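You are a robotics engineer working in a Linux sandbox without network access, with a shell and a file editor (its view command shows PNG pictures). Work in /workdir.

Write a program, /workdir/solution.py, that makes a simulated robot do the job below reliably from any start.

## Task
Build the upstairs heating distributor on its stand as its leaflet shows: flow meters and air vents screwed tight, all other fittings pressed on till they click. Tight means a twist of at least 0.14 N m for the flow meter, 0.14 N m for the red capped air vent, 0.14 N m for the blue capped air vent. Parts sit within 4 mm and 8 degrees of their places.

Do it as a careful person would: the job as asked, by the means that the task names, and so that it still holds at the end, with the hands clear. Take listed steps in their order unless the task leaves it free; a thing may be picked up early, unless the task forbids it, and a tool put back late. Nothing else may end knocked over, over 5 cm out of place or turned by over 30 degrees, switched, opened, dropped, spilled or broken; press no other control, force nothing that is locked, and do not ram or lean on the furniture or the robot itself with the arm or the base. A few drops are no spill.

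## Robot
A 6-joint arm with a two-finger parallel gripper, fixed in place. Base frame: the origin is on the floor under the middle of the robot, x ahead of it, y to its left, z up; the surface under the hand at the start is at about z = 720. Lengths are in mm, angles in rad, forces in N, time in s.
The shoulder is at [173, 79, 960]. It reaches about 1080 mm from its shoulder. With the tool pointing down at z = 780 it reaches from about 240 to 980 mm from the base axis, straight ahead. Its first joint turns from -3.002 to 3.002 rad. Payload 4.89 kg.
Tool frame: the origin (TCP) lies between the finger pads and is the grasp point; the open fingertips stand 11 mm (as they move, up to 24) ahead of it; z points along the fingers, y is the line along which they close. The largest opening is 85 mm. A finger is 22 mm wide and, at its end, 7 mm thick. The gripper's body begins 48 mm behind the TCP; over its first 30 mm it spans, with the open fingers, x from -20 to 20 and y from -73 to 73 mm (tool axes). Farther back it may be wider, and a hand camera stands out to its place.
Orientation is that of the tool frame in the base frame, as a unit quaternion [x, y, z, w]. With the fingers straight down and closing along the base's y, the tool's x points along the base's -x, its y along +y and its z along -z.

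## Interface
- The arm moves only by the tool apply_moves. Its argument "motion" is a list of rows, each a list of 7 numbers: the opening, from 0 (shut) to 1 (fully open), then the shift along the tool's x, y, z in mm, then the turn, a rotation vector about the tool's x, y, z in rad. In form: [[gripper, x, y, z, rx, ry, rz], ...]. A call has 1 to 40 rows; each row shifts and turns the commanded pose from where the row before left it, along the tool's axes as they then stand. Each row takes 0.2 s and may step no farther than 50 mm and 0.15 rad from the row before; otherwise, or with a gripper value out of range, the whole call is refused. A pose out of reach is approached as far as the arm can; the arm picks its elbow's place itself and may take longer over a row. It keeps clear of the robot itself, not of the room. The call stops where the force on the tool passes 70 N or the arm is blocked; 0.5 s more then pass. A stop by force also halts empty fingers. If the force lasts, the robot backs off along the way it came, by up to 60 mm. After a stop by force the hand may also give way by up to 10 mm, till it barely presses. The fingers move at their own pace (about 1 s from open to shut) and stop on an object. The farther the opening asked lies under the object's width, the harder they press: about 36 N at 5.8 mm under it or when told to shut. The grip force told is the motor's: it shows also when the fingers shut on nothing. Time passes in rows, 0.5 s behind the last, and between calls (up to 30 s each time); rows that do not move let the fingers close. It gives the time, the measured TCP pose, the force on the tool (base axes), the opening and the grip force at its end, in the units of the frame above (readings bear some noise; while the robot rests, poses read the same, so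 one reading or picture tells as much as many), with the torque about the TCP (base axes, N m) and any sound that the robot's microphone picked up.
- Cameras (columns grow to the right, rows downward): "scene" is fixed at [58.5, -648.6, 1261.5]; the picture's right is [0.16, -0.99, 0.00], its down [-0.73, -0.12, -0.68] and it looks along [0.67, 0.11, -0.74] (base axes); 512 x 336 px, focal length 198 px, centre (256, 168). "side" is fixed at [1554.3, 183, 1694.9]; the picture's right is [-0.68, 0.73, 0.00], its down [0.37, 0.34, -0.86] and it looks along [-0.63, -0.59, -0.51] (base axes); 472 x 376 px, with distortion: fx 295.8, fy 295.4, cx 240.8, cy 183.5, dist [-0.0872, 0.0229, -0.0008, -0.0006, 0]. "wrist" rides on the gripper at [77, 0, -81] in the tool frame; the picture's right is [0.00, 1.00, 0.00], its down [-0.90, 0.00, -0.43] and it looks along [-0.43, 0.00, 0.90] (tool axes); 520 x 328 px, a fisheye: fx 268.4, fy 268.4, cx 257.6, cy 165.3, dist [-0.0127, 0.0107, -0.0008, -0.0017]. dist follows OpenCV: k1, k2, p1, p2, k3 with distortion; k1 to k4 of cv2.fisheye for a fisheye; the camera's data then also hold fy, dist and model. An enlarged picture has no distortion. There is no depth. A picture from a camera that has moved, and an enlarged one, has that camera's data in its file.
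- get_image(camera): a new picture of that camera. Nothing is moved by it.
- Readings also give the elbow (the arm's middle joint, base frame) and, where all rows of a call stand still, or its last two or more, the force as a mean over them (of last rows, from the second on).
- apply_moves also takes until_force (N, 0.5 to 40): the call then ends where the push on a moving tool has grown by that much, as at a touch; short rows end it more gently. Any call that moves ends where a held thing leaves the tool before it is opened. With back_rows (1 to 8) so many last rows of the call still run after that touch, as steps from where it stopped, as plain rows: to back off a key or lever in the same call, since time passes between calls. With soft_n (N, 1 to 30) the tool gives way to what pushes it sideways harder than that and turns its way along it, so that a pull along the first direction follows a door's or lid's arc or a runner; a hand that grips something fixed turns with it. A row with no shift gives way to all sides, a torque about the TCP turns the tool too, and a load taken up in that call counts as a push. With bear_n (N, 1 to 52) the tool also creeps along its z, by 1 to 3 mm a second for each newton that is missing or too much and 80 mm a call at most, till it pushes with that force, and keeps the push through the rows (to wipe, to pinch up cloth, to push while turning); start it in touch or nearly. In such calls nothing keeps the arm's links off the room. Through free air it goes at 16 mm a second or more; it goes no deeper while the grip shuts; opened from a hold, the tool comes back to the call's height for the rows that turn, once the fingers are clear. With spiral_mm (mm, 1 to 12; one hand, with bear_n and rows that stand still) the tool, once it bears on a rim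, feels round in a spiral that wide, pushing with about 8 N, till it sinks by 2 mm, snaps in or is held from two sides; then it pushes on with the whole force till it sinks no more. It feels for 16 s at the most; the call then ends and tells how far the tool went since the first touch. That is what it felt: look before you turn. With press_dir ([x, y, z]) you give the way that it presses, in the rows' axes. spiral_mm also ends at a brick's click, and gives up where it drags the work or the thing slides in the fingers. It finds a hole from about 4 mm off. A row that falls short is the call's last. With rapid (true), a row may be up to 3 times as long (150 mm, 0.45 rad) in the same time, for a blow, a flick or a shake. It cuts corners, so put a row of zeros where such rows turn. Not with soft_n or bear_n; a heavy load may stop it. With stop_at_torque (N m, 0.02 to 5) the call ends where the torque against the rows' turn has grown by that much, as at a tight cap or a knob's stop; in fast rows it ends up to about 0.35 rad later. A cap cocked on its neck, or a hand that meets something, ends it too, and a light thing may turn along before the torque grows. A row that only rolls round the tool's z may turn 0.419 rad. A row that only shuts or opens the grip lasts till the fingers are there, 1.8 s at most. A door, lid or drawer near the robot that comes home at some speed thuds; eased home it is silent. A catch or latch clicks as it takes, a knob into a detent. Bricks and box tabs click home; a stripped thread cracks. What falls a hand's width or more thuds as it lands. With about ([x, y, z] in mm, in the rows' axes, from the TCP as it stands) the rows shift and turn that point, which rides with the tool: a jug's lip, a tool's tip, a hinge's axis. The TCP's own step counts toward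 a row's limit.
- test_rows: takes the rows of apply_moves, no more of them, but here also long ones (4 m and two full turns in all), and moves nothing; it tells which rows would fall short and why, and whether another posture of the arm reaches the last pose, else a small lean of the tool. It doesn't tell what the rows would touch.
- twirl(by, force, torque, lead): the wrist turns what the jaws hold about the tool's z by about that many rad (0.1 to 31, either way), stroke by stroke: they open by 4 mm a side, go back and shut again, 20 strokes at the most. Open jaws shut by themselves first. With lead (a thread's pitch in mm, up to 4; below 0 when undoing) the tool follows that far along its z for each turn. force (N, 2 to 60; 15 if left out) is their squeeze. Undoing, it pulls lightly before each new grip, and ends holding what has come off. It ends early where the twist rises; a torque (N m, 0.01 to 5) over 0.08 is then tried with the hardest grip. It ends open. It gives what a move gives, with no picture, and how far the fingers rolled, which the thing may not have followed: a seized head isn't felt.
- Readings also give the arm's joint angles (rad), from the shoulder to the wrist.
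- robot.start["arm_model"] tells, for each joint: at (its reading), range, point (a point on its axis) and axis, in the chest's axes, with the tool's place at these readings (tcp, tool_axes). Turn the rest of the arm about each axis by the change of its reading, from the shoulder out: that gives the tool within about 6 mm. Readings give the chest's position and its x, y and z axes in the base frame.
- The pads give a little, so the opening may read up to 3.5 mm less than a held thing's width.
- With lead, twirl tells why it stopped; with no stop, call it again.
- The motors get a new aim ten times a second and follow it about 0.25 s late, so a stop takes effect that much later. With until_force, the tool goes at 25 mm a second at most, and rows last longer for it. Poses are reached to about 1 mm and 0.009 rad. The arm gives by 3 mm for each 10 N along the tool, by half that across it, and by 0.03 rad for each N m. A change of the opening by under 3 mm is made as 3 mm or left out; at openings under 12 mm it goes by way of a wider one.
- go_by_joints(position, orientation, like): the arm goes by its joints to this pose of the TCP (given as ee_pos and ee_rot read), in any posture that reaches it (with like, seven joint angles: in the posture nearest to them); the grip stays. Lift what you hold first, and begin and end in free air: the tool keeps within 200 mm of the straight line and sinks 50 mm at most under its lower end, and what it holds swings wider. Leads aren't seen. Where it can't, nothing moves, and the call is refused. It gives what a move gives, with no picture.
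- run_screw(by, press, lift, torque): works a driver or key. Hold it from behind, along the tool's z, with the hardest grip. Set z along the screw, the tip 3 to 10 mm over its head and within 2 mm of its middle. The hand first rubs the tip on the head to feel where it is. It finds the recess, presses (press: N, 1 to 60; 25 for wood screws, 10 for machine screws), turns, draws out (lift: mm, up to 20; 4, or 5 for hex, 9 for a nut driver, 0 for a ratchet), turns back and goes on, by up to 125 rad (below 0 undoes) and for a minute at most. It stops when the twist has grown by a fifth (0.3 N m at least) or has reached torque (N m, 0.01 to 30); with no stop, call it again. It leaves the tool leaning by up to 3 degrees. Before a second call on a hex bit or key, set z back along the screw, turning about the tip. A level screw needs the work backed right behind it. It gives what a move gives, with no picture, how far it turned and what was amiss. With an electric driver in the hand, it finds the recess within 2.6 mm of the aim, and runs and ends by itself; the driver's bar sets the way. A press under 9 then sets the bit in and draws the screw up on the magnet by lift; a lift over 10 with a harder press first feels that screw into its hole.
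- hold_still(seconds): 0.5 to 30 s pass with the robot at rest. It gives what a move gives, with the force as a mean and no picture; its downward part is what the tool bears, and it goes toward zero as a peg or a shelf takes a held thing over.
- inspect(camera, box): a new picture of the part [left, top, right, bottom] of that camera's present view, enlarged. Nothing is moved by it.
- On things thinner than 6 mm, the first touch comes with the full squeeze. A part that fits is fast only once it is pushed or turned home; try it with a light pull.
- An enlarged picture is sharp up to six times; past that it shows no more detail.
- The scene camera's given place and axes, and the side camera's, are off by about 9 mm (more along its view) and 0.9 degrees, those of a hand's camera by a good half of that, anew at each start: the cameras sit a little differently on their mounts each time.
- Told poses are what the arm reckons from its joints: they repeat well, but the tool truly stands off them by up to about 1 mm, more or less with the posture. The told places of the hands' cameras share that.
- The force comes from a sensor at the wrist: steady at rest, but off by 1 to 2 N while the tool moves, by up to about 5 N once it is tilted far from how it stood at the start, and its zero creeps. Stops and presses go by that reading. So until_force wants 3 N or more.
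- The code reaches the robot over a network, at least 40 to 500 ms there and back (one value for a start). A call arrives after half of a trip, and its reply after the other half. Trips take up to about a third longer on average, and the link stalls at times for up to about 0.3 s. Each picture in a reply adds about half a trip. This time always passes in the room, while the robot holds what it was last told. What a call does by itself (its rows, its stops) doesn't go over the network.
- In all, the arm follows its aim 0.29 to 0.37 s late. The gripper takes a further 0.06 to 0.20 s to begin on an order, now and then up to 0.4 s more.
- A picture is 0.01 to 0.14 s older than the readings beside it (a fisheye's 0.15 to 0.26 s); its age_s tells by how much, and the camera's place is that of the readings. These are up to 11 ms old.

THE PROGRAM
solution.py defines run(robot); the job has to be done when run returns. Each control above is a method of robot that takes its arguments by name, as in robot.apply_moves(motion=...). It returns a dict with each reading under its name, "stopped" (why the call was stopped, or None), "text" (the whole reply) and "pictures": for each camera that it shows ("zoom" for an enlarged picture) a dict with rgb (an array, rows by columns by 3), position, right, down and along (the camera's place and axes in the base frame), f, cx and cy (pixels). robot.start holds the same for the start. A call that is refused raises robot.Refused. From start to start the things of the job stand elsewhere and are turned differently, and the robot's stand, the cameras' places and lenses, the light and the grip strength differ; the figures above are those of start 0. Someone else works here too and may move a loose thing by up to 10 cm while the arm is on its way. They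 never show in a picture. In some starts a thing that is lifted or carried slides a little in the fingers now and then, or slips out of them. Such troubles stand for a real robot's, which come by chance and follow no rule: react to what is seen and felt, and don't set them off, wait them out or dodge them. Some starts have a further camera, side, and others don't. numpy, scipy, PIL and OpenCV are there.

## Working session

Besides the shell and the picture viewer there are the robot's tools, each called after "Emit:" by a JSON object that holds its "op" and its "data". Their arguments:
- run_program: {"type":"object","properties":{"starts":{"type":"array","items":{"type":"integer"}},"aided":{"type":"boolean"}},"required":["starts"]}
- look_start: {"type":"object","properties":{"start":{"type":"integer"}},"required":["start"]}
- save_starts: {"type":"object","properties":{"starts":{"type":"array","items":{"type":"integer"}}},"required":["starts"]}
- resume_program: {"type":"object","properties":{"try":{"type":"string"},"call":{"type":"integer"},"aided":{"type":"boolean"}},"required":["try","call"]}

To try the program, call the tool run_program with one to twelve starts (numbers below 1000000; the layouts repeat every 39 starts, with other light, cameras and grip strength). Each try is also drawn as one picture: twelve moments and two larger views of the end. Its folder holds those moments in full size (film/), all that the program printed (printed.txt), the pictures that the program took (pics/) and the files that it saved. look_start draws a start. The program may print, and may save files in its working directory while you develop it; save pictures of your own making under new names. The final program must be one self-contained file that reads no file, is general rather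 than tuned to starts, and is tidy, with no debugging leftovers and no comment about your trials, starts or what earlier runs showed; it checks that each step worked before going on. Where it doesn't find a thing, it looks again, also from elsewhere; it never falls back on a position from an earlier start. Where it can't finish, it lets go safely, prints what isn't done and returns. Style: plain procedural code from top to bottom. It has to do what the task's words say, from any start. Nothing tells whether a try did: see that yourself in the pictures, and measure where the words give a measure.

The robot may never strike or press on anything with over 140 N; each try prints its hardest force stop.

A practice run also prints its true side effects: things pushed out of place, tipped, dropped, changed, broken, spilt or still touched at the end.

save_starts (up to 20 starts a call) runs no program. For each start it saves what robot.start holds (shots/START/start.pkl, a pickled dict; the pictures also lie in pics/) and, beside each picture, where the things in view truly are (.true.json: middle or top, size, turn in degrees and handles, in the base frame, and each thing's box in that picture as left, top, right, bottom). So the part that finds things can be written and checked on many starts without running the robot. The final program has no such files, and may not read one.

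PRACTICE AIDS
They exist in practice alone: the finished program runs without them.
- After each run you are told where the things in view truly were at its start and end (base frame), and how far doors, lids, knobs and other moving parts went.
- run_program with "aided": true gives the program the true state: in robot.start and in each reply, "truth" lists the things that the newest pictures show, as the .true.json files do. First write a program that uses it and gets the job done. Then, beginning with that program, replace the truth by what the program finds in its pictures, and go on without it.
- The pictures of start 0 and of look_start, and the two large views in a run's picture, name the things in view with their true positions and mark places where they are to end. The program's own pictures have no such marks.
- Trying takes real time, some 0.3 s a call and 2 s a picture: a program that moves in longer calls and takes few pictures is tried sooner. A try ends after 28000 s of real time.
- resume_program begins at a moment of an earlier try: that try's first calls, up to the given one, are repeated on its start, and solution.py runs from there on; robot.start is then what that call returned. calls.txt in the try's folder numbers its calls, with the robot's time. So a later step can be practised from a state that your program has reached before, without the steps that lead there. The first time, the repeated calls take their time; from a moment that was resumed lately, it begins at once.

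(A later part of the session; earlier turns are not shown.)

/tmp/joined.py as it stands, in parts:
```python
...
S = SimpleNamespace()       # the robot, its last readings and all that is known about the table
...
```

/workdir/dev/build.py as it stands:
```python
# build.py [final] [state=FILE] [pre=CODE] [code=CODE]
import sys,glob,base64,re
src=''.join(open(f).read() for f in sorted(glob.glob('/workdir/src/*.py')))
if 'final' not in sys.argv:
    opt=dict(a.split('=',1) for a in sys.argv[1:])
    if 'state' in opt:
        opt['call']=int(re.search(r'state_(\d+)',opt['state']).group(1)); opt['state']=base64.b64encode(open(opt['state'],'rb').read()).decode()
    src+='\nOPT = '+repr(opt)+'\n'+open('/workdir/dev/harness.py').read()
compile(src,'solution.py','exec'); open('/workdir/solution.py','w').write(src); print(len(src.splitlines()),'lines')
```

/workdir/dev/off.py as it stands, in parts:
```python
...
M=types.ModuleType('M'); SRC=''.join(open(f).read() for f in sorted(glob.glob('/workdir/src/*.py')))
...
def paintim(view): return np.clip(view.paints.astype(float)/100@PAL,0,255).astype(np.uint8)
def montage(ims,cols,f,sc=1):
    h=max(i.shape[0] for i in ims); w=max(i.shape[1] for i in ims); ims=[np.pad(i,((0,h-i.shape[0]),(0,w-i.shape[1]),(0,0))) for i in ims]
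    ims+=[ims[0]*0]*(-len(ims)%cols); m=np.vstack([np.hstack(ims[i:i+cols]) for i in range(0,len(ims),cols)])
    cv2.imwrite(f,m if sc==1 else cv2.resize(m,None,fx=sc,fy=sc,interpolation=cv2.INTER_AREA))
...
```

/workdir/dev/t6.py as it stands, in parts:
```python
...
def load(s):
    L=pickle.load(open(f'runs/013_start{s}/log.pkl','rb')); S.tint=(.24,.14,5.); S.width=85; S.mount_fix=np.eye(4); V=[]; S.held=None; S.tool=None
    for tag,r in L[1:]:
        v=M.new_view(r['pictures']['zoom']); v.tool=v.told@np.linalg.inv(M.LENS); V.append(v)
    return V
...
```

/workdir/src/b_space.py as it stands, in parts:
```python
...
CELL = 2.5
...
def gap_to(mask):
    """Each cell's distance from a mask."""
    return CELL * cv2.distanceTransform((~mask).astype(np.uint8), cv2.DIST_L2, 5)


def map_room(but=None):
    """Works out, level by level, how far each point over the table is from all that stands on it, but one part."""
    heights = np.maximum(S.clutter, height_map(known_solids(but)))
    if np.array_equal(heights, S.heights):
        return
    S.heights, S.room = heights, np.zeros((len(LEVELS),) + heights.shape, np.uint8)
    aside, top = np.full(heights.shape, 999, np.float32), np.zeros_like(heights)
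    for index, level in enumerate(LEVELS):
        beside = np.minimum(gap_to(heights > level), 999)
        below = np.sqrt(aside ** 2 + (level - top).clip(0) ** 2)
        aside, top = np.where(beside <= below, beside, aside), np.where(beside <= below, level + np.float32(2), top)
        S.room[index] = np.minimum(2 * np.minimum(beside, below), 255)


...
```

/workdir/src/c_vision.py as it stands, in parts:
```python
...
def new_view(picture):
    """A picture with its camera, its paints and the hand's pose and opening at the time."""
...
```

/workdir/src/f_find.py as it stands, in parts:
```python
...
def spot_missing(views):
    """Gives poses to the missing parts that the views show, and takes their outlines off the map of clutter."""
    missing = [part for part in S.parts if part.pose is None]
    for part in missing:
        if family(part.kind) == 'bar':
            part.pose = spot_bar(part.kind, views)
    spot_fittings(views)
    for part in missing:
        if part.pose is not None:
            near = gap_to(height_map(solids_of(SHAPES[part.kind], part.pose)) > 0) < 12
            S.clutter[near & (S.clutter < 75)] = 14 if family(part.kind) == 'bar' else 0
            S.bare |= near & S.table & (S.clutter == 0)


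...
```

View /workdir/view/a.png

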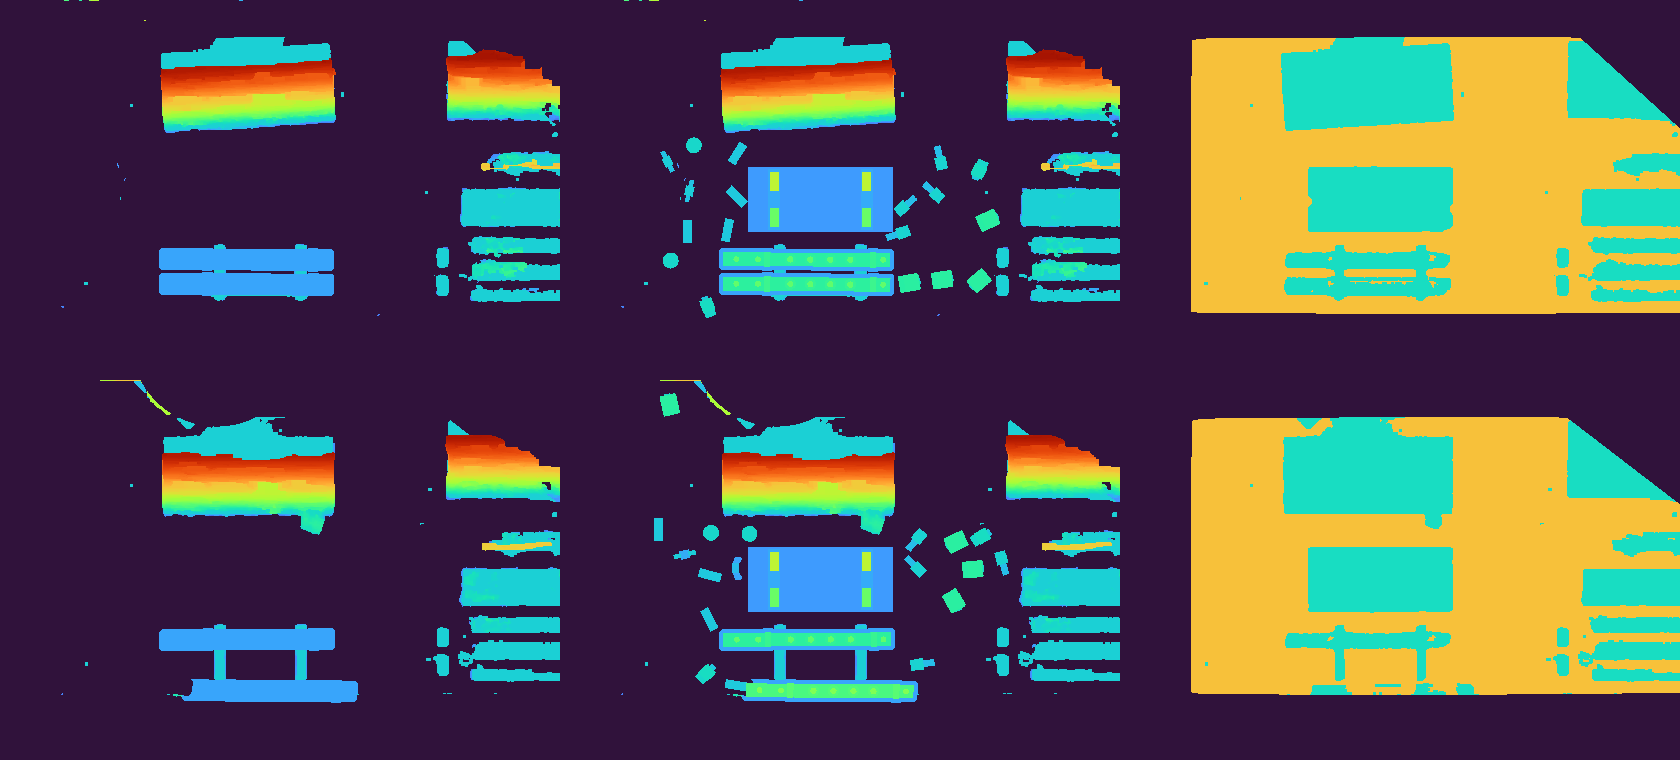

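```bash
cd /workdir; python - <<'EOF'
p='/workdir/src/b_space.py'; s=open(p).read()
s=s.replace("return CELL * cv2.distanceTransform((~mask).astype(np.uint8), cv2.DIST_L2, 5)","return CELL * cv2.distanceTransform((~mask).astype(np.uint8), cv2.DIST_L2, 5).clip(0, 400)")
s=s.replace("beside = np.minimum(gap_to(heights > level), 999)","beside = gap_to(heights > level)")
open(p,'w').write(s)
p='/workdir/src/f_find.py'; s=open(p).read()
s=s.replace("= 14 if family","= 11 if family")
open(p,'w').write(s)
EOF
python dev/build.py "pre=assemble=checkpoint; spot_missing=lambda v:0"; (for i in $(seq 1 12); do sleep 20; top -b -n1 | head -12 | tail -6; echo; done > /tmp/top.txt 2>&1 &)
```

```text
1277 lines
```

Emit:
{"op": "run_program", "data": {"starts": [0,1,2,3,4,5,6,7,8,9,10,11], "aided": true}}

```text
start 0: the program ran to its end; ended at 100 s after 44 calls; force stops 0; side effects: none; picture: runs/014_start0/film.png
truly, at the start (base frame, mm): flow bar middle [490.0, -372.0, 750.0], turned -135.0 degrees; return bar middle [445.0, -327.0, 750.0], turned -135.0 degrees; saddle clip middle [963.0, -417.0, 731.0], turned 85.0 degrees; saddle clip middle [695.0, -262.0, 731.0], turned 60.0 degrees; saddle clip middle [807.0, -136.0, 731.0], turned 30.0 degrees; saddle clip middle [656.0, -148.0, 731.0], turned -117.0 degrees; flow meter middle [431.0, -638.0, 733.0], turned 122.0 degrees; flow meter middle [438.0, -840.0, 733.0], turned 52.0 degrees; flow meter middle [258.0, -533.0, 733.0], turned -52.0 degrees; flow meter middle [314.0, -863.0, 733.0], turned -97.0 degrees; red capped air vent middle [334.0, -771.0, 735.0], turned 165.0 degrees; blue capped air vent middle [748.0, -78.0, 735.0], turned -161.0 degrees; valve actuator middle [515.0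, -713.0, 740.0], turned 95.0 degrees; valve actuator middle [229.0, -783.0, 740.0], turned -26.0 degrees; valve actuator middle [601.0, -624.0, 740.0], turned 24.0 degrees; valve actuator middle [254.0, -628.0, 740.0], turned -104.0 degrees
truly, at the end (base frame, mm): flow bar middle [490.0, -372.0, 750.0], turned -135.0 degrees; return bar middle [445.0, -327.0, 750.0], turned -135.0 degrees; saddle clip middle [963.0, -417.0, 731.0], turned 85.0 degrees; saddle clip middle [695.0, -262.0, 731.0], turned 60.0 degrees; saddle clip middle [807.0, -136.0, 731.0], turned 30.0 degrees; saddle clip middle [656.0, -148.0, 731.0], turned -117.0 degrees; flow meter middle [431.0, -638.0, 733.0], turned 122.0 degrees; flow meter middle [438.0, -840.0, 733.0], turned 52.0 degrees; flow meter middle [258.0, -533.0, 733.0], turned -52.0 degrees; flow meter middle [314.0, -863.0, 733.0], turned -97.0 degrees; red capped air vent middle [334.0, -771.0, 735.0], turned 165.0 degrees; blue capped air vent middle [748.0, -78.0, 735.0], turned -161.0 degrees; valve actuator middle [515.0, -713.0, 740.0], turned 95.0 degrees; valve actuator middle [229.0, -783.0, 740.0], turned -26.0 degrees; valve actuator middle [601.0, -624.0, 740.0], turned 24.0 degrees; valve actuator middle [254.0, -628.0, 740.0], turned -104.0 degrees
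filled 0 t 98.5 cpu 9 wall 118

start 1: the program ran to its end; ended at 87 s after 43 calls; force stops 0; side effects: none; picture: runs/014_start1/film.png
truly, at the start (base frame, mm): flow bar middle [677.0, -512.0, 750.0], turned 45.0 degrees; return bar middle [721.0, -556.0, 750.0], turned 45.0 degrees; saddle clip middle [397.0, -735.0, 731.0], turned -178.0 degrees; saddle clip middle [400.0, -404.0, 731.0], turned -165.0 degrees; saddle clip middle [439.0, -535.0, 731.0], turned -19.0 degrees; saddle clip middle [360.0, -491.0, 731.0], turned -171.0 degrees; flow meter middle [703.0, -133.0, 733.0], turned -101.0 degrees; flow meter middle [649.0, -177.0, 733.0], turned 67.0 degrees; flow meter middle [904.0, -231.0, 733.0], turned 130.0 degrees; flow meter middle [862.0, -164.0, 733.0], turned 138.0 degrees; red capped air vent middle [965.0, -114.0, 735.0], turned -8.0 degrees; blue capped air vent middle [424.0, -868.0, 735.0], turned -4.0 degrees; valve actuator middle [836.0, -310.0, 740.0], turned -38.0 degrees; valve actuator middle [750.0, -60.0, 740.0], turned 22.0 degrees; valve actuator middle [777.0, -171.0, 740.0], turned -107.0 degrees; valve actuator middle [963.0, -330.0, 740.0], turned -140.0 degrees
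truly, at the end (base frame, mm): flow bar middle [677.0, -512.0, 750.0], turned 45.0 degrees; return bar middle [721.0, -556.0, 750.0], turned 45.0 degrees; saddle clip middle [397.0, -735.0, 731.0], turned -178.0 degrees; saddle clip middle [400.0, -404.0, 731.0], turned -165.0 degrees; saddle clip middle [439.0, -535.0, 731.0], turned -19.0 degrees; saddle clip middle [360.0, -491.0, 731.0], turned -171.0 degrees; flow meter middle [703.0, -133.0, 733.0], turned -101.0 degrees; flow meter middle [649.0, -177.0, 733.0], turned 67.0 degrees; flow meter middle [904.0, -231.0, 733.0], turned 130.0 degrees; flow meter middle [862.0, -164.0, 733.0], turned 138.0 degrees; red capped air vent middle [965.0, -114.0, 735.0], turned -8.0 degrees; blue capped air vent middle [424.0, -868.0, 735.0], turned -4.0 degrees; valve actuator middle [836.0, -310.0, 740.0], turned -38.0 degrees; valve actuator middle [750.0, -60.0, 740.0], turned 22.0 degrees; valve actuator middle [777.0, -171.0, 740.0], turned -107.0 degrees; valve actuator middle [963.0, -330.0, 740.0], turned -140.0 degrees
filled 0 t 85.3 cpu 10 wall 114

start 2: the program ran to its end; ended at 94 s after 43 calls; force stops 0; side effects: none; picture: runs/014_start2/film.png
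truly, at the start (base frame, mm): flow bar middle [677.0, -512.0, 750.0], turned 45.0 degrees; return bar middle [721.0, -556.0, 750.0], turned 45.0 degrees; saddle clip middle [483.0, -740.0, 731.0], turned 17.0 degrees; saddle clip middle [448.0, -557.0, 731.0], turned -154.0 degrees; saddle clip middle [341.0, -461.0, 731.0], turned -146.0 degrees; saddle clip middle [317.0, -639.0, 731.0], turned 82.0 degrees; flow meter middle [960.0, -266.0, 733.0], turned 157.0 degrees; flow meter middle [947.0, -380.0, 733.0], turned -134.0 degrees; flow meter middle [960.0, -129.0, 733.0], turned -143.0 degrees; flow meter middle [850.0, -181.0, 733.0], turned -6.0 degrees; red capped air vent middle [646.0, -117.0, 735.0], turned 36.0 degrees; blue capped air vent middle [263.0, -552.0, 735.0], turned 82.0 degrees; valve actuator middle [758.0, -102.0, 740.0], turned -68.0 degrees; valve actuator middle [723.0, 1.0, 740.0], turned -87.0 degrees; valve actuator middle [885.0, -345.0, 740.0], turned 17.0 degrees; valve actuator middle [734.0, -235.0, 740.0], turned 126.0 degrees
truly, at the end (base frame, mm): flow bar middle [677.0, -512.0, 750.0], turned 45.0 degrees; return bar middle [721.0, -556.0, 750.0], turned 45.0 degrees; saddle clip middle [483.0, -740.0, 731.0], turned 17.0 degrees; saddle clip middle [448.0, -557.0, 731.0], turned -154.0 degrees; saddle clip middle [341.0, -461.0, 731.0], turned -146.0 degrees; saddle clip middle [317.0, -639.0, 731.0], turned 82.0 degrees; flow meter middle [960.0, -266.0, 733.0], turned 157.0 degrees; flow meter middle [947.0, -380.0, 733.0], turned -134.0 degrees; flow meter middle [960.0, -129.0, 733.0], turned -143.0 degrees; flow meter middle [850.0, -181.0, 733.0], turned -6.0 degrees; red capped air vent middle [646.0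, -117.0, 735.0], turned 36.0 degrees; blue capped air vent middle [263.0, -552.0, 735.0], turned 82.0 degrees; valve actuator middle [758.0, -102.0, 740.0], turned -68.0 degrees; valve actuator middle [723.0, 1.0, 740.0], turned -87.0 degrees; valve actuator middle [885.0, -345.0, 740.0], turned 17.0 degrees; valve actuator middle [734.0, -235.0, 740.0], turned 126.0 degrees
filled 0 t 92.8 cpu 10 wall 103

start 3: the program ran to its end; ended at 87 s after 43 calls; force stops 0; side effects: none; picture: runs/014_start3/film.png
truly, at the start (base frame, mm): flow bar middle [641.0, -547.0, 750.0], turned 45.0 degrees; return bar middle [686.0, -592.0, 750.0], turned 45.0 degrees; saddle clip middle [449.0, -363.0, 731.0], turned 177.0 degrees; saddle clip middle [425.0, -779.0, 731.0], turned -11.0 degrees; saddle clip middle [94.0, -576.0, 731.0], turned 70.0 degrees; saddle clip middle [314.0, -494.0, 731.0], turned 180.0 degrees; flow meter middle [839.0, -8.0, 733.0], turned 0.0 degrees; flow meter middle [969.0, -270.0, 733.0], turned -47.0 degrees; flow meter middle [607.0, -141.0, 733.0], turned -64.0 degrees; flow meter middle [915.0, -396.0, 733.0], turned -75.0 degrees; red capped air vent middle [521.0, -270.0, 735.0], turned 137.0 degrees; blue capped air vent middle [403.0, -673.0, 735.0], turned 139.0 degrees; valve actuator middle [657.0, -230.0, 740.0], turned -40.0 degrees; valve actuator middle [829.0, -271.0, 740.0], turned 86.0 degrees; valve actuator middle [735.0, -193.0, 740.0], turned 14.0 degrees; valve actuator middle [876.0, -207.0, 740.0], turned -104.0 degrees
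truly, at the end (base frame, mm): flow bar middle [641.0, -547.0, 750.0], turned 45.0 degrees; return bar middle [686.0, -592.0, 750.0], turned 45.0 degrees; saddle clip middle [449.0, -363.0, 731.0], turned 177.0 degrees; saddle clip middle [425.0, -779.0, 731.0], turned -11.0 degrees; saddle clip middle [94.0, -576.0, 731.0], turned 70.0 degrees; saddle clip middle [314.0, -494.0, 731.0], turned 180.0 degrees; flow meter middle [839.0, -8.0, 733.0], turned 0.0 degrees; flow meter middle [969.0, -270.0, 733.0], turned -47.0 degrees; flow meter middle [607.0, -141.0, 733.0], turned -64.0 degrees; flow meter middle [915.0, -396.0, 733.0], turned -75.0 degrees; red capped air vent middle [521.0, -270.0, 735.0], turned 137.0 degrees; blue capped air vent middle [403.0, -673.0, 735.0], turned 139.0 degrees; valve actuator middle [657.0, -230.0, 740.0], turned -40.0 degrees; valve actuator middle [829.0, -271.0, 740.0], turned 86.0 degrees; valve actuator middle [735.0, -193.0, 740.0], turned 14.0 degrees; valve actuator middle [876.0, -207.0, 740.0], turned -104.0 degrees
filled 0 t 86.1 cpu 11 wall 115

start 4: the program ran to its end; ended at 86 s after 44 calls; force stops 0; side effects: none; picture: runs/014_start4/film.png
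truly, at the start (base frame, mm): flow bar middle [510.0, -216.0, 750.0], turned -90.0 degrees; return bar middle [447.0, -216.0, 750.0], turned -90.0 degrees; saddle clip middle [781.0, -112.0, 731.0], turned 155.0 degrees; saddle clip middle [781.0, -1.0, 731.0], turned 106.0 degrees; saddle clip middle [661.0, 68.0, 731.0], turned 89.0 degrees; saddle clip middle [803.0, 171.0, 731.0], turned 104.0 degrees; flow meter middle [608.0, -545.0, 733.0], turned -171.0 degrees; flow meter middle [463.0, -487.0, 733.0], turned -92.0 degrees; flow meter middle [402.0, -481.0, 733.0], turned 128.0 degrees; flow meter middle [688.0, -582.0, 733.0], turned 154.0 degrees; red capped air vent middle [719.0, -484.0, 735.0], turned 132.0 degrees; blue capped air vent middle [667.0, 119.0, 735.0], turned -165.0 degrees; valve actuator middle [783.0, -391.0, 740.0], turned 10.0 degrees; valve actuator middle [447.0, -644.0, 740.0], turned 116.0 degrees; valve actuator middle [652.0, -687.0, 740.0], turned 145.0 degrees; valve actuator middle [524.0, -500.0, 740.0], turned 134.0 degrees
truly, at the end (base frame, mm): flow bar middle [510.0, -216.0, 750.0], turned -90.0 degrees; return bar middle [447.0, -216.0, 750.0], turned -90.0 degrees; saddle clip middle [781.0, -112.0, 731.0], turned 155.0 degrees; saddle clip middle [781.0, -1.0, 731.0], turned 106.0 degrees; saddle clip middle [661.0, 68.0, 731.0], turned 89.0 degrees; saddle clip middle [803.0, 171.0, 731.0], turned 104.0 degrees; flow meter middle [608.0, -545.0, 733.0], turned -171.0 degrees; flow meter middle [463.0, -487.0, 733.0], turned -92.0 degrees; flow meter middle [402.0, -481.0, 733.0], turned 128.0 degrees; flow meter middle [688.0, -582.0, 733.0], turned 154.0 degrees; red capped air vent middle [719.0, -484.0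, 735.0], turned 132.0 degrees; blue capped air vent middle [667.0, 119.0, 735.0], turned -165.0 degrees; valve actuator middle [783.0, -391.0, 740.0], turned 10.0 degrees; valve actuator middle [447.0, -644.0, 740.0], turned 116.0 degrees; valve actuator middle [652.0, -687.0, 740.0], turned 145.0 degrees; valve actuator middle [524.0, -500.0, 740.0], turned 134.0 degrees
filled 0 t 85.7 cpu 10 wall 105

start 5: the program ran to its end; ended at 69 s after 43 calls; force stops 0; side effects: none; picture: runs/014_start5/film.png
truly, at the start (base frame, mm): flow bar middle [747.0, -371.0, 750.0], turned 45.0 degrees; return bar middle [792.0, -415.0, 750.0], turned 45.0 degrees; saddle clip middle [634.0, -621.0, 731.0], turned 113.0 degrees; saddle clip middle [228.0, -330.0, 731.0], turned -141.0 degrees; saddle clip middle [450.0, -303.0, 731.0], turned -46.0 degrees; saddle clip middle [496.0, -481.0, 731.0], turned -135.0 degrees; flow meter middle [868.0, -27.0, 733.0], turned 59.0 degrees; flow meter middle [1027.0, -77.0, 733.0], turned -43.0 degrees; flow meter middle [823.0, -98.0, 733.0], turned -137.0 degrees; flow meter middle [990.0, 17.0, 733.0], turned 126.0 degrees; red capped air vent middle [947.0, 114.0, 735.0], turned 150.0 degrees; blue capped air vent middle [529.0, -689.0, 735.0], turned 88.0 degrees; valve actuator middle [566.0, -193.0, 740.0], turned -147.0 degrees; valve actuator middle [935.0, -133.0, 740.0], turned 170.0 degrees; valve actuator middle [823.0, 125.0, 740.0], turned 84.0 degrees; valve actuator middle [663.0, 13.0, 740.0], turned 166.0 degrees
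truly, at the end (base frame, mm): flow bar middle [747.0, -371.0, 750.0], turned 45.0 degrees; return bar middle [792.0, -415.0, 750.0], turned 45.0 degrees; saddle clip middle [634.0, -621.0, 731.0], turned 113.0 degrees; saddle clip middle [228.0, -330.0, 731.0], turned -141.0 degrees; saddle clip middle [450.0, -303.0, 731.0], turned -46.0 degrees; saddle clip middle [496.0, -481.0, 731.0], turned -135.0 degrees; flow meter middle [868.0, -27.0, 733.0], turned 59.0 degrees; flow meter middle [1027.0, -77.0, 733.0], turned -43.0 degrees; flow meter middle [823.0, -98.0, 733.0], turned -137.0 degrees; flow meter middle [990.0, 17.0, 733.0], turned 126.0 degrees; red capped air vent middle [947.0, 114.0, 735.0], turned 150.0 degrees; blue capped air vent middle [529.0, -689.0, 735.0], turned 88.0 degrees; valve actuator middle [566.0, -193.0, 740.0], turned -147.0 degrees; valve actuator middle [935.0, -133.0, 740.0], turned 170.0 degrees; valve actuator middle [823.0, 125.0, 740.0], turned 84.0 degrees; valve actuator middle [663.0, 13.0, 740.0], turned 166.0 degrees
filled 0 t 68.0 cpu 10 wall 102

start 6: the program ran to its end; ended at 74 s after 43 calls; force stops 0; side effects: none; picture: runs/014_start6/film.png
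truly, at the start (base frame, mm): flow bar middle [641.0, -547.0, 750.0], turned 45.0 degrees; return bar middle [686.0, -592.0, 750.0], turned 45.0 degrees; saddle clip middle [425.0, -723.0, 731.0], turned 171.0 degrees; saddle clip middle [358.0, -574.0, 731.0], turned 152.0 degrees; saddle clip middle [312.0, -484.0, 731.0], turned 11.0 degrees; saddle clip middle [481.0, -759.0, 731.0], turned -50.0 degrees; flow meter middle [714.0, -251.0, 733.0], turned 105.0 degrees; flow meter middle [766.0, -319.0, 733.0], turned -50.0 degrees; flow meter middle [895.0, -366.0, 733.0], turned -52.0 degrees; flow meter middle [830.0, -248.0, 733.0], turned -33.0 degrees; red capped air vent middle [982.0, -306.0, 735.0], turned 120.0 degrees; blue capped air vent middle [252.0, -714.0, 735.0], turned 170.0 degrees; valve actuator middle [725.0, -142.0, 740.0], turned 130.0 degrees; valve actuator middle [764.0, -25.0, 740.0], turned -2.0 degrees; valve actuator middle [645.0, -166.0, 740.0], turned 149.0 degrees; valve actuator middle [822.0, -94.0, 740.0], turned -112.0 degrees
truly, at the end (base frame, mm): flow bar middle [641.0, -547.0, 750.0], turned 45.0 degrees; return bar middle [686.0, -592.0, 750.0], turned 45.0 degrees; saddle clip middle [425.0, -723.0, 731.0], turned 171.0 degrees; saddle clip middle [358.0, -574.0, 731.0], turned 152.0 degrees; saddle clip middle [312.0, -484.0, 731.0], turned 11.0 degrees; saddle clip middle [481.0, -759.0, 731.0], turned -50.0 degrees; flow meter middle [714.0, -251.0, 733.0], turned 105.0 degrees; flow meter middle [766.0, -319.0, 733.0], turned -50.0 degrees; flow meter middle [895.0, -366.0, 733.0], turned -52.0 degrees; flow meter middle [830.0, -248.0, 733.0], turned -33.0 degrees; red capped air vent middle [982.0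, -306.0, 735.0], turned 120.0 degrees; blue capped air vent middle [252.0, -714.0, 735.0], turned 170.0 degrees; valve actuator middle [725.0, -142.0, 740.0], turned 130.0 degrees; valve actuator middle [764.0, -25.0, 740.0], turned -2.0 degrees; valve actuator middle [645.0, -166.0, 740.0], turned 149.0 degrees; valve actuator middle [822.0, -94.0, 740.0], turned -112.0 degrees
filled 0 t 73.5 cpu 10 wall 96

start 7: the program ran to its end; ended at 17 s after 8 calls; force stops 1, the hardest at 87 N; side effects: none; picture: runs/014_start7/film.png
truly, at the start (base frame, mm): flow bar middle [677.0, -441.0, 750.0], turned 45.0 degrees; return bar middle [721.0, -486.0, 750.0], turned 45.0 degrees; saddle clip middle [424.0, -488.0, 731.0], turned -35.0 degrees; saddle clip middle [375.0, -416.0, 731.0], turned -169.0 degrees; saddle clip middle [668.0, -610.0, 731.0], turned 143.0 degrees; saddle clip middle [513.0, -640.0, 731.0], turned 171.0 degrees; flow meter middle [712.0, 30.0, 733.0], turned 25.0 degrees; flow meter middle [873.0, -86.0, 733.0], turned -115.0 degrees; flow meter middle [820.0, 37.0, 733.0], turned -69.0 degrees; flow meter middle [923.0, -306.0, 733.0], turned 76.0 degrees; red capped air vent middle [971.0, -174.0, 735.0], turned 36.0 degrees; blue capped air vent middle [614.0, -684.0, 735.0], turned -25.0 degrees; valve actuator middle [865.0, -252.0, 740.0], turned 113.0 degrees; valve actuator middle [1022.0, -215.0, 740.0], turned -51.0 degrees; valve actuator middle [615.0, 36.0, 740.0], turned 105.0 degrees; valve actuator middle [785.0, -21.0, 740.0], turned 146.0 degrees
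truly, at the end (base frame, mm): flow bar middle [677.0, -441.0, 750.0], turned 45.0 degrees; return bar middle [721.0, -486.0, 750.0], turned 45.0 degrees; saddle clip middle [424.0, -488.0, 731.0], turned -35.0 degrees; saddle clip middle [375.0, -416.0, 731.0], turned -169.0 degrees; saddle clip middle [668.0, -610.0, 731.0], turned 143.0 degrees; saddle clip middle [513.0, -640.0, 731.0], turned 171.0 degrees; flow meter middle [712.0, 30.0, 733.0], turned 25.0 degrees; flow meter middle [873.0, -86.0, 733.0], turned -115.0 degrees; flow meter middle [820.0, 37.0, 733.0], turned -69.0 degrees; flow meter middle [923.0, -306.0, 733.0], turned 76.0 degrees; red capped air vent middle [971.0, -174.0, 735.0], turned 36.0 degrees; blue capped air vent middle [614.0, -684.0, 735.0], turned -25.0 degrees; valve actuator middle [865.0, -252.0, 740.0], turned 113.0 degrees; valve actuator middle [1022.0, -215.0, 740.0], turned -51.0 degrees; valve actuator middle [615.0, 36.0, 740.0], turned 105.0 degrees; valve actuator middle [785.0, -21.0, 740.0], turned 146.0 degrees
Not done: the arm fell short (stopped in row 19: the force on the tool passed its limit at 87 N (the readings are from after the stop); the commanded pose is now the measured one).
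filled 0 t 17.1 cpu 1 wall 21

start 8: the program ran to its end; ended at 89 s after 43 calls; force stops 0; side effects: none; picture: runs/014_start8/film.png
truly, at the start (base frame, mm): flow bar middle [641.0, -476.0, 750.0], turned 45.0 degrees; return bar middle [686.0, -521.0, 750.0], turned 45.0 degrees; saddle clip middle [486.0, -735.0, 731.0], turned 8.0 degrees; saddle clip middle [408.0, -647.0, 731.0], turned -131.0 degrees; saddle clip middle [355.0, -399.0, 731.0], turned 109.0 degrees; saddle clip middle [278.0, -591.0, 731.0], turned 101.0 degrees; flow meter middle [756.0, -187.0, 733.0], turned -33.0 degrees; flow meter middle [905.0, -323.0, 733.0], turned 104.0 degrees; flow meter middle [587.0, -174.0, 733.0], turned -118.0 degrees; flow meter middle [830.0, -23.0, 733.0], turned 26.0 degrees; red capped air vent middle [771.0, 14.0, 735.0], turned 14.0 degrees; blue capped air vent middle [417.0, -561.0, 735.0], turned -4.0 degrees; valve actuator middle [600.0, -54.0, 740.0], turned 39.0 degrees; valve actuator middle [661.0, -109.0, 740.0], turned 179.0 degrees; valve actuator middle [879.0, -225.0, 740.0], turned 85.0 degrees; valve actuator middle [869.0, -102.0, 740.0], turned -80.0 degrees
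truly, at the end (base frame, mm): flow bar middle [641.0, -476.0, 750.0], turned 45.0 degrees; return bar middle [686.0, -521.0, 750.0], turned 45.0 degrees; saddle clip middle [486.0, -735.0, 731.0], turned 8.0 degrees; saddle clip middle [408.0, -647.0, 731.0], turned -131.0 degrees; saddle clip middle [355.0, -399.0, 731.0], turned 109.0 degrees; saddle clip middle [278.0, -591.0, 731.0], turned 101.0 degrees; flow meter middle [756.0, -187.0, 733.0], turned -33.0 degrees; flow meter middle [905.0, -323.0, 733.0], turned 104.0 degrees; flow meter middle [587.0, -174.0, 733.0], turned -118.0 degrees; flow meter middle [830.0, -23.0, 733.0], turned 26.0 degrees; red capped air vent middle [771.0, 14.0, 735.0], turned 14.0 degrees; blue capped air vent middle [417.0, -561.0, 735.0], turned -4.0 degrees; valve actuator middle [600.0, -54.0, 740.0], turned 39.0 degrees; valve actuator middle [661.0, -109.0, 740.0], turned 179.0 degrees; valve actuator middle [879.0, -225.0, 740.0], turned 85.0 degrees; valve actuator middle [869.0, -102.0, 740.0], turned -80.0 degrees
filled 0 t 87.4 cpu 9 wall 111

start 9: the program ran to its end; ended at 81 s after 43 calls; force stops 0; side effects: none; picture: runs/014_start9/film.png
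truly, at the start (base frame, mm): flow bar middle [641.0, -547.0, 750.0], turned 45.0 degrees; return bar middle [686.0, -592.0, 750.0], turned 45.0 degrees; saddle clip middle [324.0, -506.0, 731.0], turned -140.0 degrees; saddle clip middle [410.0, -813.0, 731.0], turned 48.0 degrees; saddle clip middle [378.0, -422.0, 731.0], turned -163.0 degrees; saddle clip middle [342.0, -721.0, 731.0], turned 68.0 degrees; flow meter middle [966.0, -283.0, 733.0], turned 103.0 degrees; flow meter middle [928.0, -360.0, 733.0], turned 125.0 degrees; flow meter middle [783.0, -347.0, 733.0], turned -172.0 degrees; flow meter middle [591.0, -208.0, 733.0], turned -172.0 degrees; red capped air vent middle [847.0, -161.0, 735.0], turned 77.0 degrees; blue capped air vent middle [426.0, -705.0, 735.0], turned -33.0 degrees; valve actuator middle [764.0, -229.0, 740.0], turned -127.0 degrees; valve actuator middle [846.0, -286.0, 740.0], turned 79.0 degrees; valve actuator middle [725.0, -125.0, 740.0], turned -91.0 degrees; valve actuator middle [773.0, -59.0, 740.0], turned -129.0 degrees
truly, at the end (base frame, mm): flow bar middle [641.0, -547.0, 750.0], turned 45.0 degrees; return bar middle [686.0, -592.0, 750.0], turned 45.0 degrees; saddle clip middle [324.0, -506.0, 731.0], turned -140.0 degrees; saddle clip middle [410.0, -813.0, 731.0], turned 48.0 degrees; saddle clip middle [378.0, -422.0, 731.0], turned -163.0 degrees; saddle clip middle [342.0, -721.0, 731.0], turned 68.0 degrees; flow meter middle [966.0, -283.0, 733.0], turned 103.0 degrees; flow meter middle [928.0, -360.0, 733.0], turned 125.0 degrees; flow meter middle [783.0, -347.0, 733.0], turned -172.0 degrees; flow meter middle [591.0, -208.0, 733.0], turned -172.0 degrees; red capped air vent middle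 [847.0, -161.0, 735.0], turned 77.0 degrees; blue capped air vent middle [426.0, -705.0, 735.0], turned -33.0 degrees; valve actuator middle [764.0, -229.0, 740.0], turned -127.0 degrees; valve actuator middle [846.0, -286.0, 740.0], turned 79.0 degrees; valve actuator middle [725.0, -125.0, 740.0], turned -91.0 degrees; valve actuator middle [773.0, -59.0, 740.0], turned -129.0 degrees
filled 0 t 80.4 cpu 11 wall 115

start 10: the program ran to its end; ended at 68 s after 43 calls; force stops 0; side effects: none; picture: runs/014_start10/film.png
truly, at the start (base frame, mm): flow bar middle [677.0, -441.0, 750.0], turned 45.0 degrees; return bar middle [721.0, -486.0, 750.0], turned 45.0 degrees; saddle clip middle [412.0, -286.0, 731.0], turned 159.0 degrees; saddle clip middle [421.0, -674.0, 731.0], turned -174.0 degrees; saddle clip middle [351.0, -362.0, 731.0], turned 3.0 degrees; saddle clip middle [433.0, -764.0, 731.0], turned -143.0 degrees; flow meter middle [864.0, -181.0, 733.0], turned 65.0 degrees; flow meter middle [721.0, -53.0, 733.0], turned 173.0 degrees; flow meter middle [1041.0, -168.0, 733.0], turned -64.0 degrees; flow meter middle [952.0, -150.0, 733.0], turned -45.0 degrees; red capped air vent middle [727.0, 147.0, 735.0], turned 84.0 degrees; blue capped air vent middle [407.0, -539.0, 735.0], turned 1.0 degrees; valve actuator middle [932.0, -319.0, 740.0], turned 77.0 degrees; valve actuator middle [649.0, -80.0, 740.0], turned 131.0 degrees; valve actuator middle [771.0, -121.0, 740.0], turned 125.0 degrees; valve actuator middle [887.0, -43.0, 740.0], turned -117.0 degrees
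truly, at the end (base frame, mm): flow bar middle [677.0, -441.0, 750.0], turned 45.0 degrees; return bar middle [721.0, -486.0, 750.0], turned 45.0 degrees; saddle clip middle [412.0, -286.0, 731.0], turned 159.0 degrees; saddle clip middle [421.0, -674.0, 731.0], turned -174.0 degrees; saddle clip middle [351.0, -362.0, 731.0], turned 3.0 degrees; saddle clip middle [433.0, -764.0, 731.0], turned -143.0 degrees; flow meter middle [864.0, -181.0, 733.0], turned 65.0 degrees; flow meter middle [721.0, -53.0, 733.0], turned 173.0 degrees; flow meter middle [1041.0, -168.0, 733.0], turned -64.0 degrees; flow meter middle [952.0, -150.0, 733.0], turned -45.0 degrees; red capped air vent middle [727.0, 147.0, 735.0], turned 84.0 degrees; blue capped air vent middle [407.0, -539.0, 735.0], turned 1.0 degrees; valve actuator middle [932.0, -319.0, 740.0], turned 77.0 degrees; valve actuator middle [649.0, -80.0, 740.0], turned 131.0 degrees; valve actuator middle [771.0, -121.0, 740.0], turned 125.0 degrees; valve actuator middle [887.0, -43.0, 740.0], turned -117.0 degrees
filled 0 t 67.3 cpu 10 wall 103

start 11: the program ran to its end; ended at 91 s after 51 calls; force stops 0; side effects: none; picture: runs/014_start11/film.png
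truly, at the start (base frame, mm): flow bar middle [641.0, -406.0, 750.0], turned 45.0 degrees; return bar middle [686.0, -450.0, 750.0], turned 45.0 degrees; saddle clip middle [284.0, -346.0, 731.0], turned 105.0 degrees; saddle clip middle [344.0, -456.0, 731.0], turned 72.0 degrees; saddle clip middle [422.0, -488.0, 731.0], turned -160.0 degrees; saddle clip middle [395.0, -563.0, 731.0], turned 99.0 degrees; flow meter middle [835.0, 107.0, 733.0], turned -27.0 degrees; flow meter middle [869.0, -266.0, 733.0], turned -118.0 degrees; flow meter middle [801.0, -164.0, 733.0], turned -105.0 degrees; flow meter middle [868.0, 1.0, 733.0], turned -19.0 degrees; red capped air vent middle [747.0, -85.0, 735.0], turned -117.0 degrees; blue capped air vent middle [408.0, -657.0, 735.0], turned -178.0 degrees; valve actuator middle [581.0, -99.0, 740.0], turned 58.0 degrees; valve actuator middle [625.0, 65.0, 740.0], turned -15.0 degrees; valve actuator middle [941.0, -145.0, 740.0], turned 31.0 degrees; valve actuator middle [730.0, 59.0, 740.0], turned 140.0 degrees
truly, at the end (base frame, mm): flow bar middle [641.0, -406.0, 750.0], turned 45.0 degrees; return bar middle [686.0, -450.0, 750.0], turned 45.0 degrees; saddle clip middle [284.0, -346.0, 731.0], turned 105.0 degrees; saddle clip middle [344.0, -456.0, 731.0], turned 72.0 degrees; saddle clip middle [422.0, -488.0, 731.0], turned -160.0 degrees; saddle clip middle [395.0, -563.0, 731.0], turned 99.0 degrees; flow meter middle [835.0, 107.0, 733.0], turned -27.0 degrees; flow meter middle [869.0, -266.0, 733.0], turned -118.0 degrees; flow meter middle [801.0, -164.0, 733.0], turned -105.0 degrees; flow meter middle [868.0, 1.0, 733.0], turned -19.0 degrees; red capped air vent middle [747.0, -85.0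, 735.0], turned -117.0 degrees; blue capped air vent middle [408.0, -657.0, 735.0], turned -178.0 degrees; valve actuator middle [581.0, -99.0, 740.0], turned 58.0 degrees; valve actuator middle [625.0, 65.0, 740.0], turned -15.0 degrees; valve actuator middle [941.0, -145.0, 740.0], turned 31.0 degrees; valve actuator middle [730.0, 59.0, 740.0], turned 140.0 degrees
filled 0 t 90.6 cpu 10 wall 122
```

```bash
head -30 /tmp/top.txt
```

```text
  PID USER      PR  NI    VIRT    RES    SHR S  %CPU  %MEM     TIME+ COMMAND
    1 root      10 -10   65008  12952   9984 S   0.0   0.3   0:12.62 process_a+
    2 root      20   0       0      0      0 S   0.0   0.0   0:00.00 kthreadd
    3 root      20   0       0      0      0 S   0.0   0.0   0:00.00 pool_work+
    4 root       0 -20       0      0      0 I   0.0   0.0   0:00.00 kworker/R+
    5 root       0 -20       0      0      0 I   0.0   0.0   0:00.00 kworker/R+

  PID USER      PR  NI    VIRT    RES    SHR S  %CPU  %MEM     TIME+ COMMAND
    1 root      10 -10   65008  12952   9984 S   0.0   0.3   0:12.65 process_a+
    2 root      20   0       0      0      0 S   0.0   0.0   0:00.00 kthreadd
    3 root      20   0       0      0      0 S   0.0   0.0   0:00.00 pool_work+
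    4 root       0 -20       0      0      0 I   0.0   0.0   0:00.00 kworker/R+
    5 root       0 -20       0      0      0 I   0.0   0.0   0:00.00 kworker/R+

  PID USER      PR  NI    VIRT    RES    SHR S  %CPU  %MEM     TIME+ COMMAND
 3081 agent     20   0   19132  14716   8664 S  19.7   0.4   0:00.04 python3.13
    1 root      10 -10   66780  14444   9984 S   4.9   0.4   0:12.73 process_a+
 2750 root      20   0       0      0      0 R   4.9   0.0   0:00.14 kworker/1+
    2 root      20   0       0      0      0 S   0.0   0.0   0:00.00 kthreadd
    3 root      20   0       0      0      0 S   0.0   0.0   0:00.00 pool_work+

  PID USER      PR  NI    VIRT    RES    SHR S  %CPU  %MEM     TIME+ COMMAND
 2967 root      20   0       0      0      0 I   4.9   0.0   0:01.53 kdamond.0
    1 root      10 -10   69916  16708   9984 S   0.0   0.4   0:12.97 process_a+
    2 root      20   0       0      0      0 S   0.0   0.0   0:00.00 kthreadd
    3 root      20   0       0      0      0 S   0.0   0.0   0:00.00 pool_work+
    4 root       0 -20       0      0      0 I   0.0   0.0   0:00.00 kworker/R+

  PID USER      PR  NI    VIRT    RES    SHR S  %CPU  %MEM     TIME+ COMMAND
    1 root      10 -10   74572  20692   9984 S   0.0   0.5   0:13.28 process_a+
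```

```bash
cd /workdir; cut -c1-250 runs/014_start7/trace.txt; cat runs/014_start7/calls.txt | cut -c1-200; cut -c1-150 runs/014_start11/trace.txt | head -16; ls runs/014_start7/film runs/014_start7/pics
```

```text
1 survey/rise/sweep 3  t 1.3 [527.4, 139.3, 1200.0] F [0.2, -0.1, 0.0] w 85.3
2 find_stand/view_from/sweep 4  t 2.9 [637.2, 171.4, 1215.2] F [-2.0, -0.2, -0.9] w 85.3
3 find_stand/view_from/picture picture 
4 find_stand/view_from/sweep 7  t 6.1 [484.4, 427.1, 1215.4] F [-1.0, -0.5, -1.0] w 85.3
5 find_stand/view_from/picture picture 
6 find_stand/view_from/sweep 13  t 11.1 [647.1, -125.3, 1215.7] F [-1.4, -0.1, -0.9] w 85.3
7 find_stand/view_from/picture picture 
8 find_stand/view_from/sweep 20  t 17.1 [382.5, 509.2, 1215.5] F [2.1, -2.0, 1.3] w 80.9 stops so far: 1, the hardest at 87 N stopped in row 19: the force on the tool passed its limit at 87 N (the readings are from after the stop); the commanded pose
!!! Not done: the arm fell short (stopped in row 19: the force on the tool passed its limit at 87 N (the readings are from after the stop); the commanded pose is now the measured one).
!!! filled 0 t 17.1 cpu 1 wall 21
1 1.3 s apply_moves
2 2.9 s apply_moves
3 3.5 s inspect
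4 6.1 s apply_moves
5 6.7 s inspect
6 11.1 s apply_moves
7 11.7 s inspect
8 17.1 s apply_moves
1 survey/rise/sweep 4  t 1.5 [609.3, -64.7, 1200.3] F [0.3, -1.0, -0.3] w 85.1
2 find_stand/view_from/sweep 3  t 2.9 [657.1, -70.7, 1215.6] F [-1.7, -0.1, -0.6] w 85.1
3 find_stand/view_from/picture picture 
4 find_stand/view_from/sweep 7  t 6.7 [618.5, 223.0, 1215.4] F [-2.3, -0.2, 0.4] w 85.1
5 find_stand/view_from/picture picture 
6 find_stand/view_from/sweep 13  t 11.5 [550.1, -347.3, 1215.1] F [-1.8, 0.3, 0.2] w 85.1
7 find_stand/view_from/picture picture 
8 find_stand/view_from/sweep 20  t 17.0 [441.9, 466.2, 1214.6] F [-1.7, -0.8, 0.0] w 85.1
9 find_stand/view_from/picture picture 
10 find_stand/view_from/sweep 26  t 23.7 [318.6, -540.0, 1216.0] F [-1.1, -0.6, -0.2] w 85.1
11 find_stand/view_from/picture picture 
12 scan/rise/sweep 1  t 25.3 [319.7, -539.5, 1216.4] F [-1.4, -0.8, 0.5] w 85.1
13 scan/view_from/sweep 22  t 30.4 [315.8, -621.9, 1114.3] F [1.1, -1.7, 0.3] w 85.1
14 scan/view_from/picture picture 
15 scan/view_from/sweep 4  t 32.6 [422.5, -515.4, 1112.9] F [2.2, -1.5, 0.3] w 85.1
16 scan/view_from/picture picture 
runs/014_start7/film:
00_0s.png
01_0s.png
02_6s.png
03_6s.png
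04_6s.png
05_12s.png
06_12s.png
07_17s.png
08_17s.png
09_17s.png
10_17s.png
11_17s.png

runs/014_start7/pics:
000_scene.json
000_scene.png
000_side.json
000_side.png
000_wrist.json
000_wrist.png
003_zoom.json
003_zoom.png
006_zoom.json
006_zoom.png
008_zoom.json
008_zoom.png
```

View /workdir/runs/014_start7/film.png

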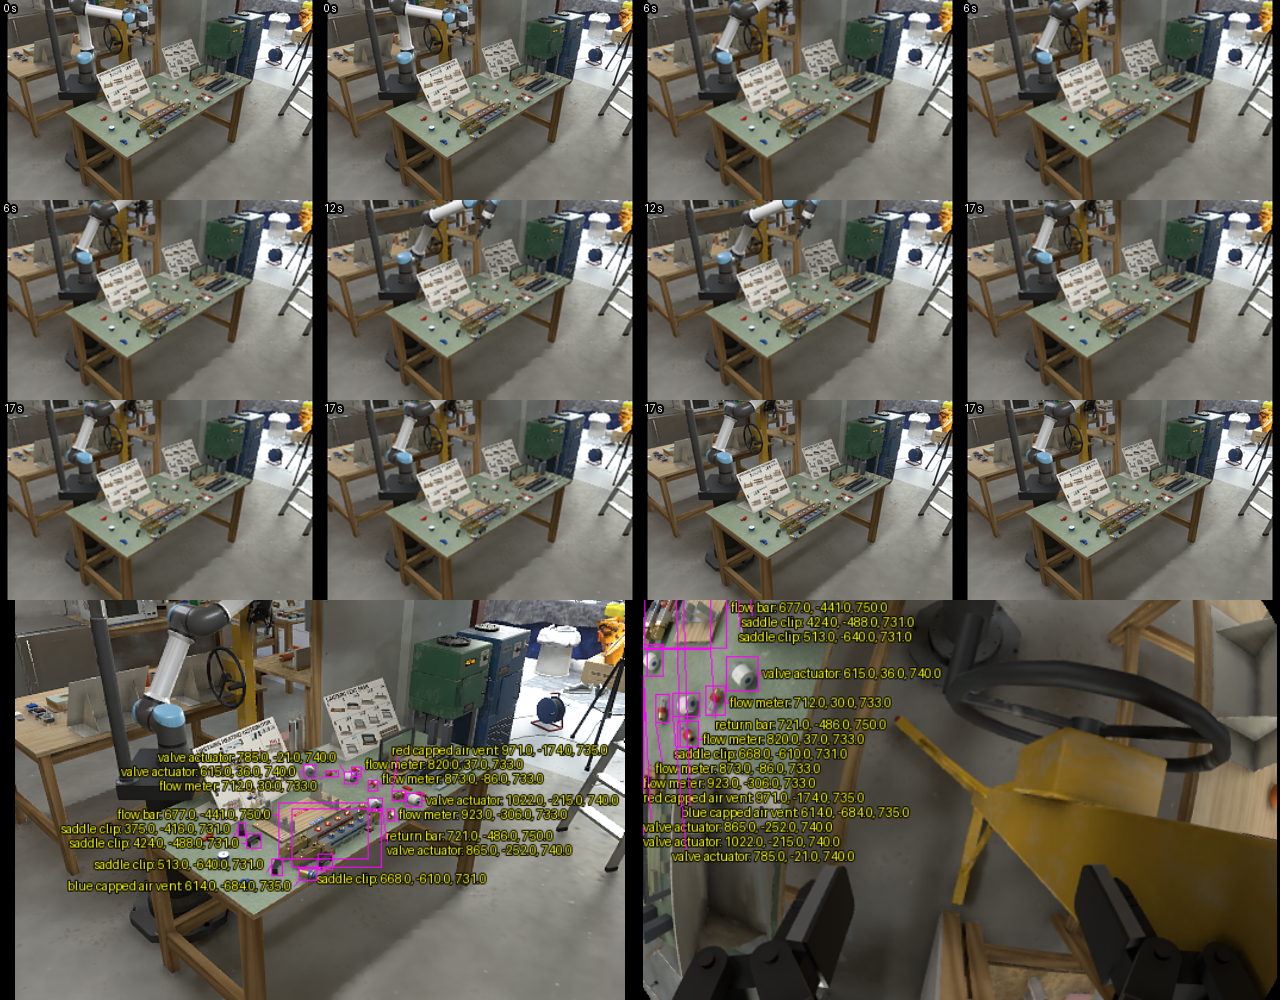

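```bash
cd /workdir; cat >> dev/off.py <<'EOF'
def views_of(folder):
    "all logged pictures of a run as views, with call number, caller, truth and state"
    out=[]
    for n,who,p,png,truth,st in pickle.load(open(folder+'/log.pkl','rb')):
        S.tool,S.width,S.tint,S.mount_fix=st['tool'],st['width'],st['tint'],st['fix']
        v=M.new_view(dict(p,rgb=cv2.imdecode(png,1))); v.n,v.who,v.truth,v.st=n,who,truth,st; out.append(v)
    return out
EOF
cat > /tmp/w.py <<'EOF'
import sys; sys.path.insert(0,'dev')
from off import *
ims=[]
for s in (7,11):
    V=[v for v in views_of(f'runs/014_start{s}') if 'find_stand' in v.who]
    ims+=[v.rgb[...,::-1] for v in V]
ims+=[paintim(V[2])]
montage(ims,3,'view/a.png')
EOF
python /tmp/w.py
```

```text
(no output)
```

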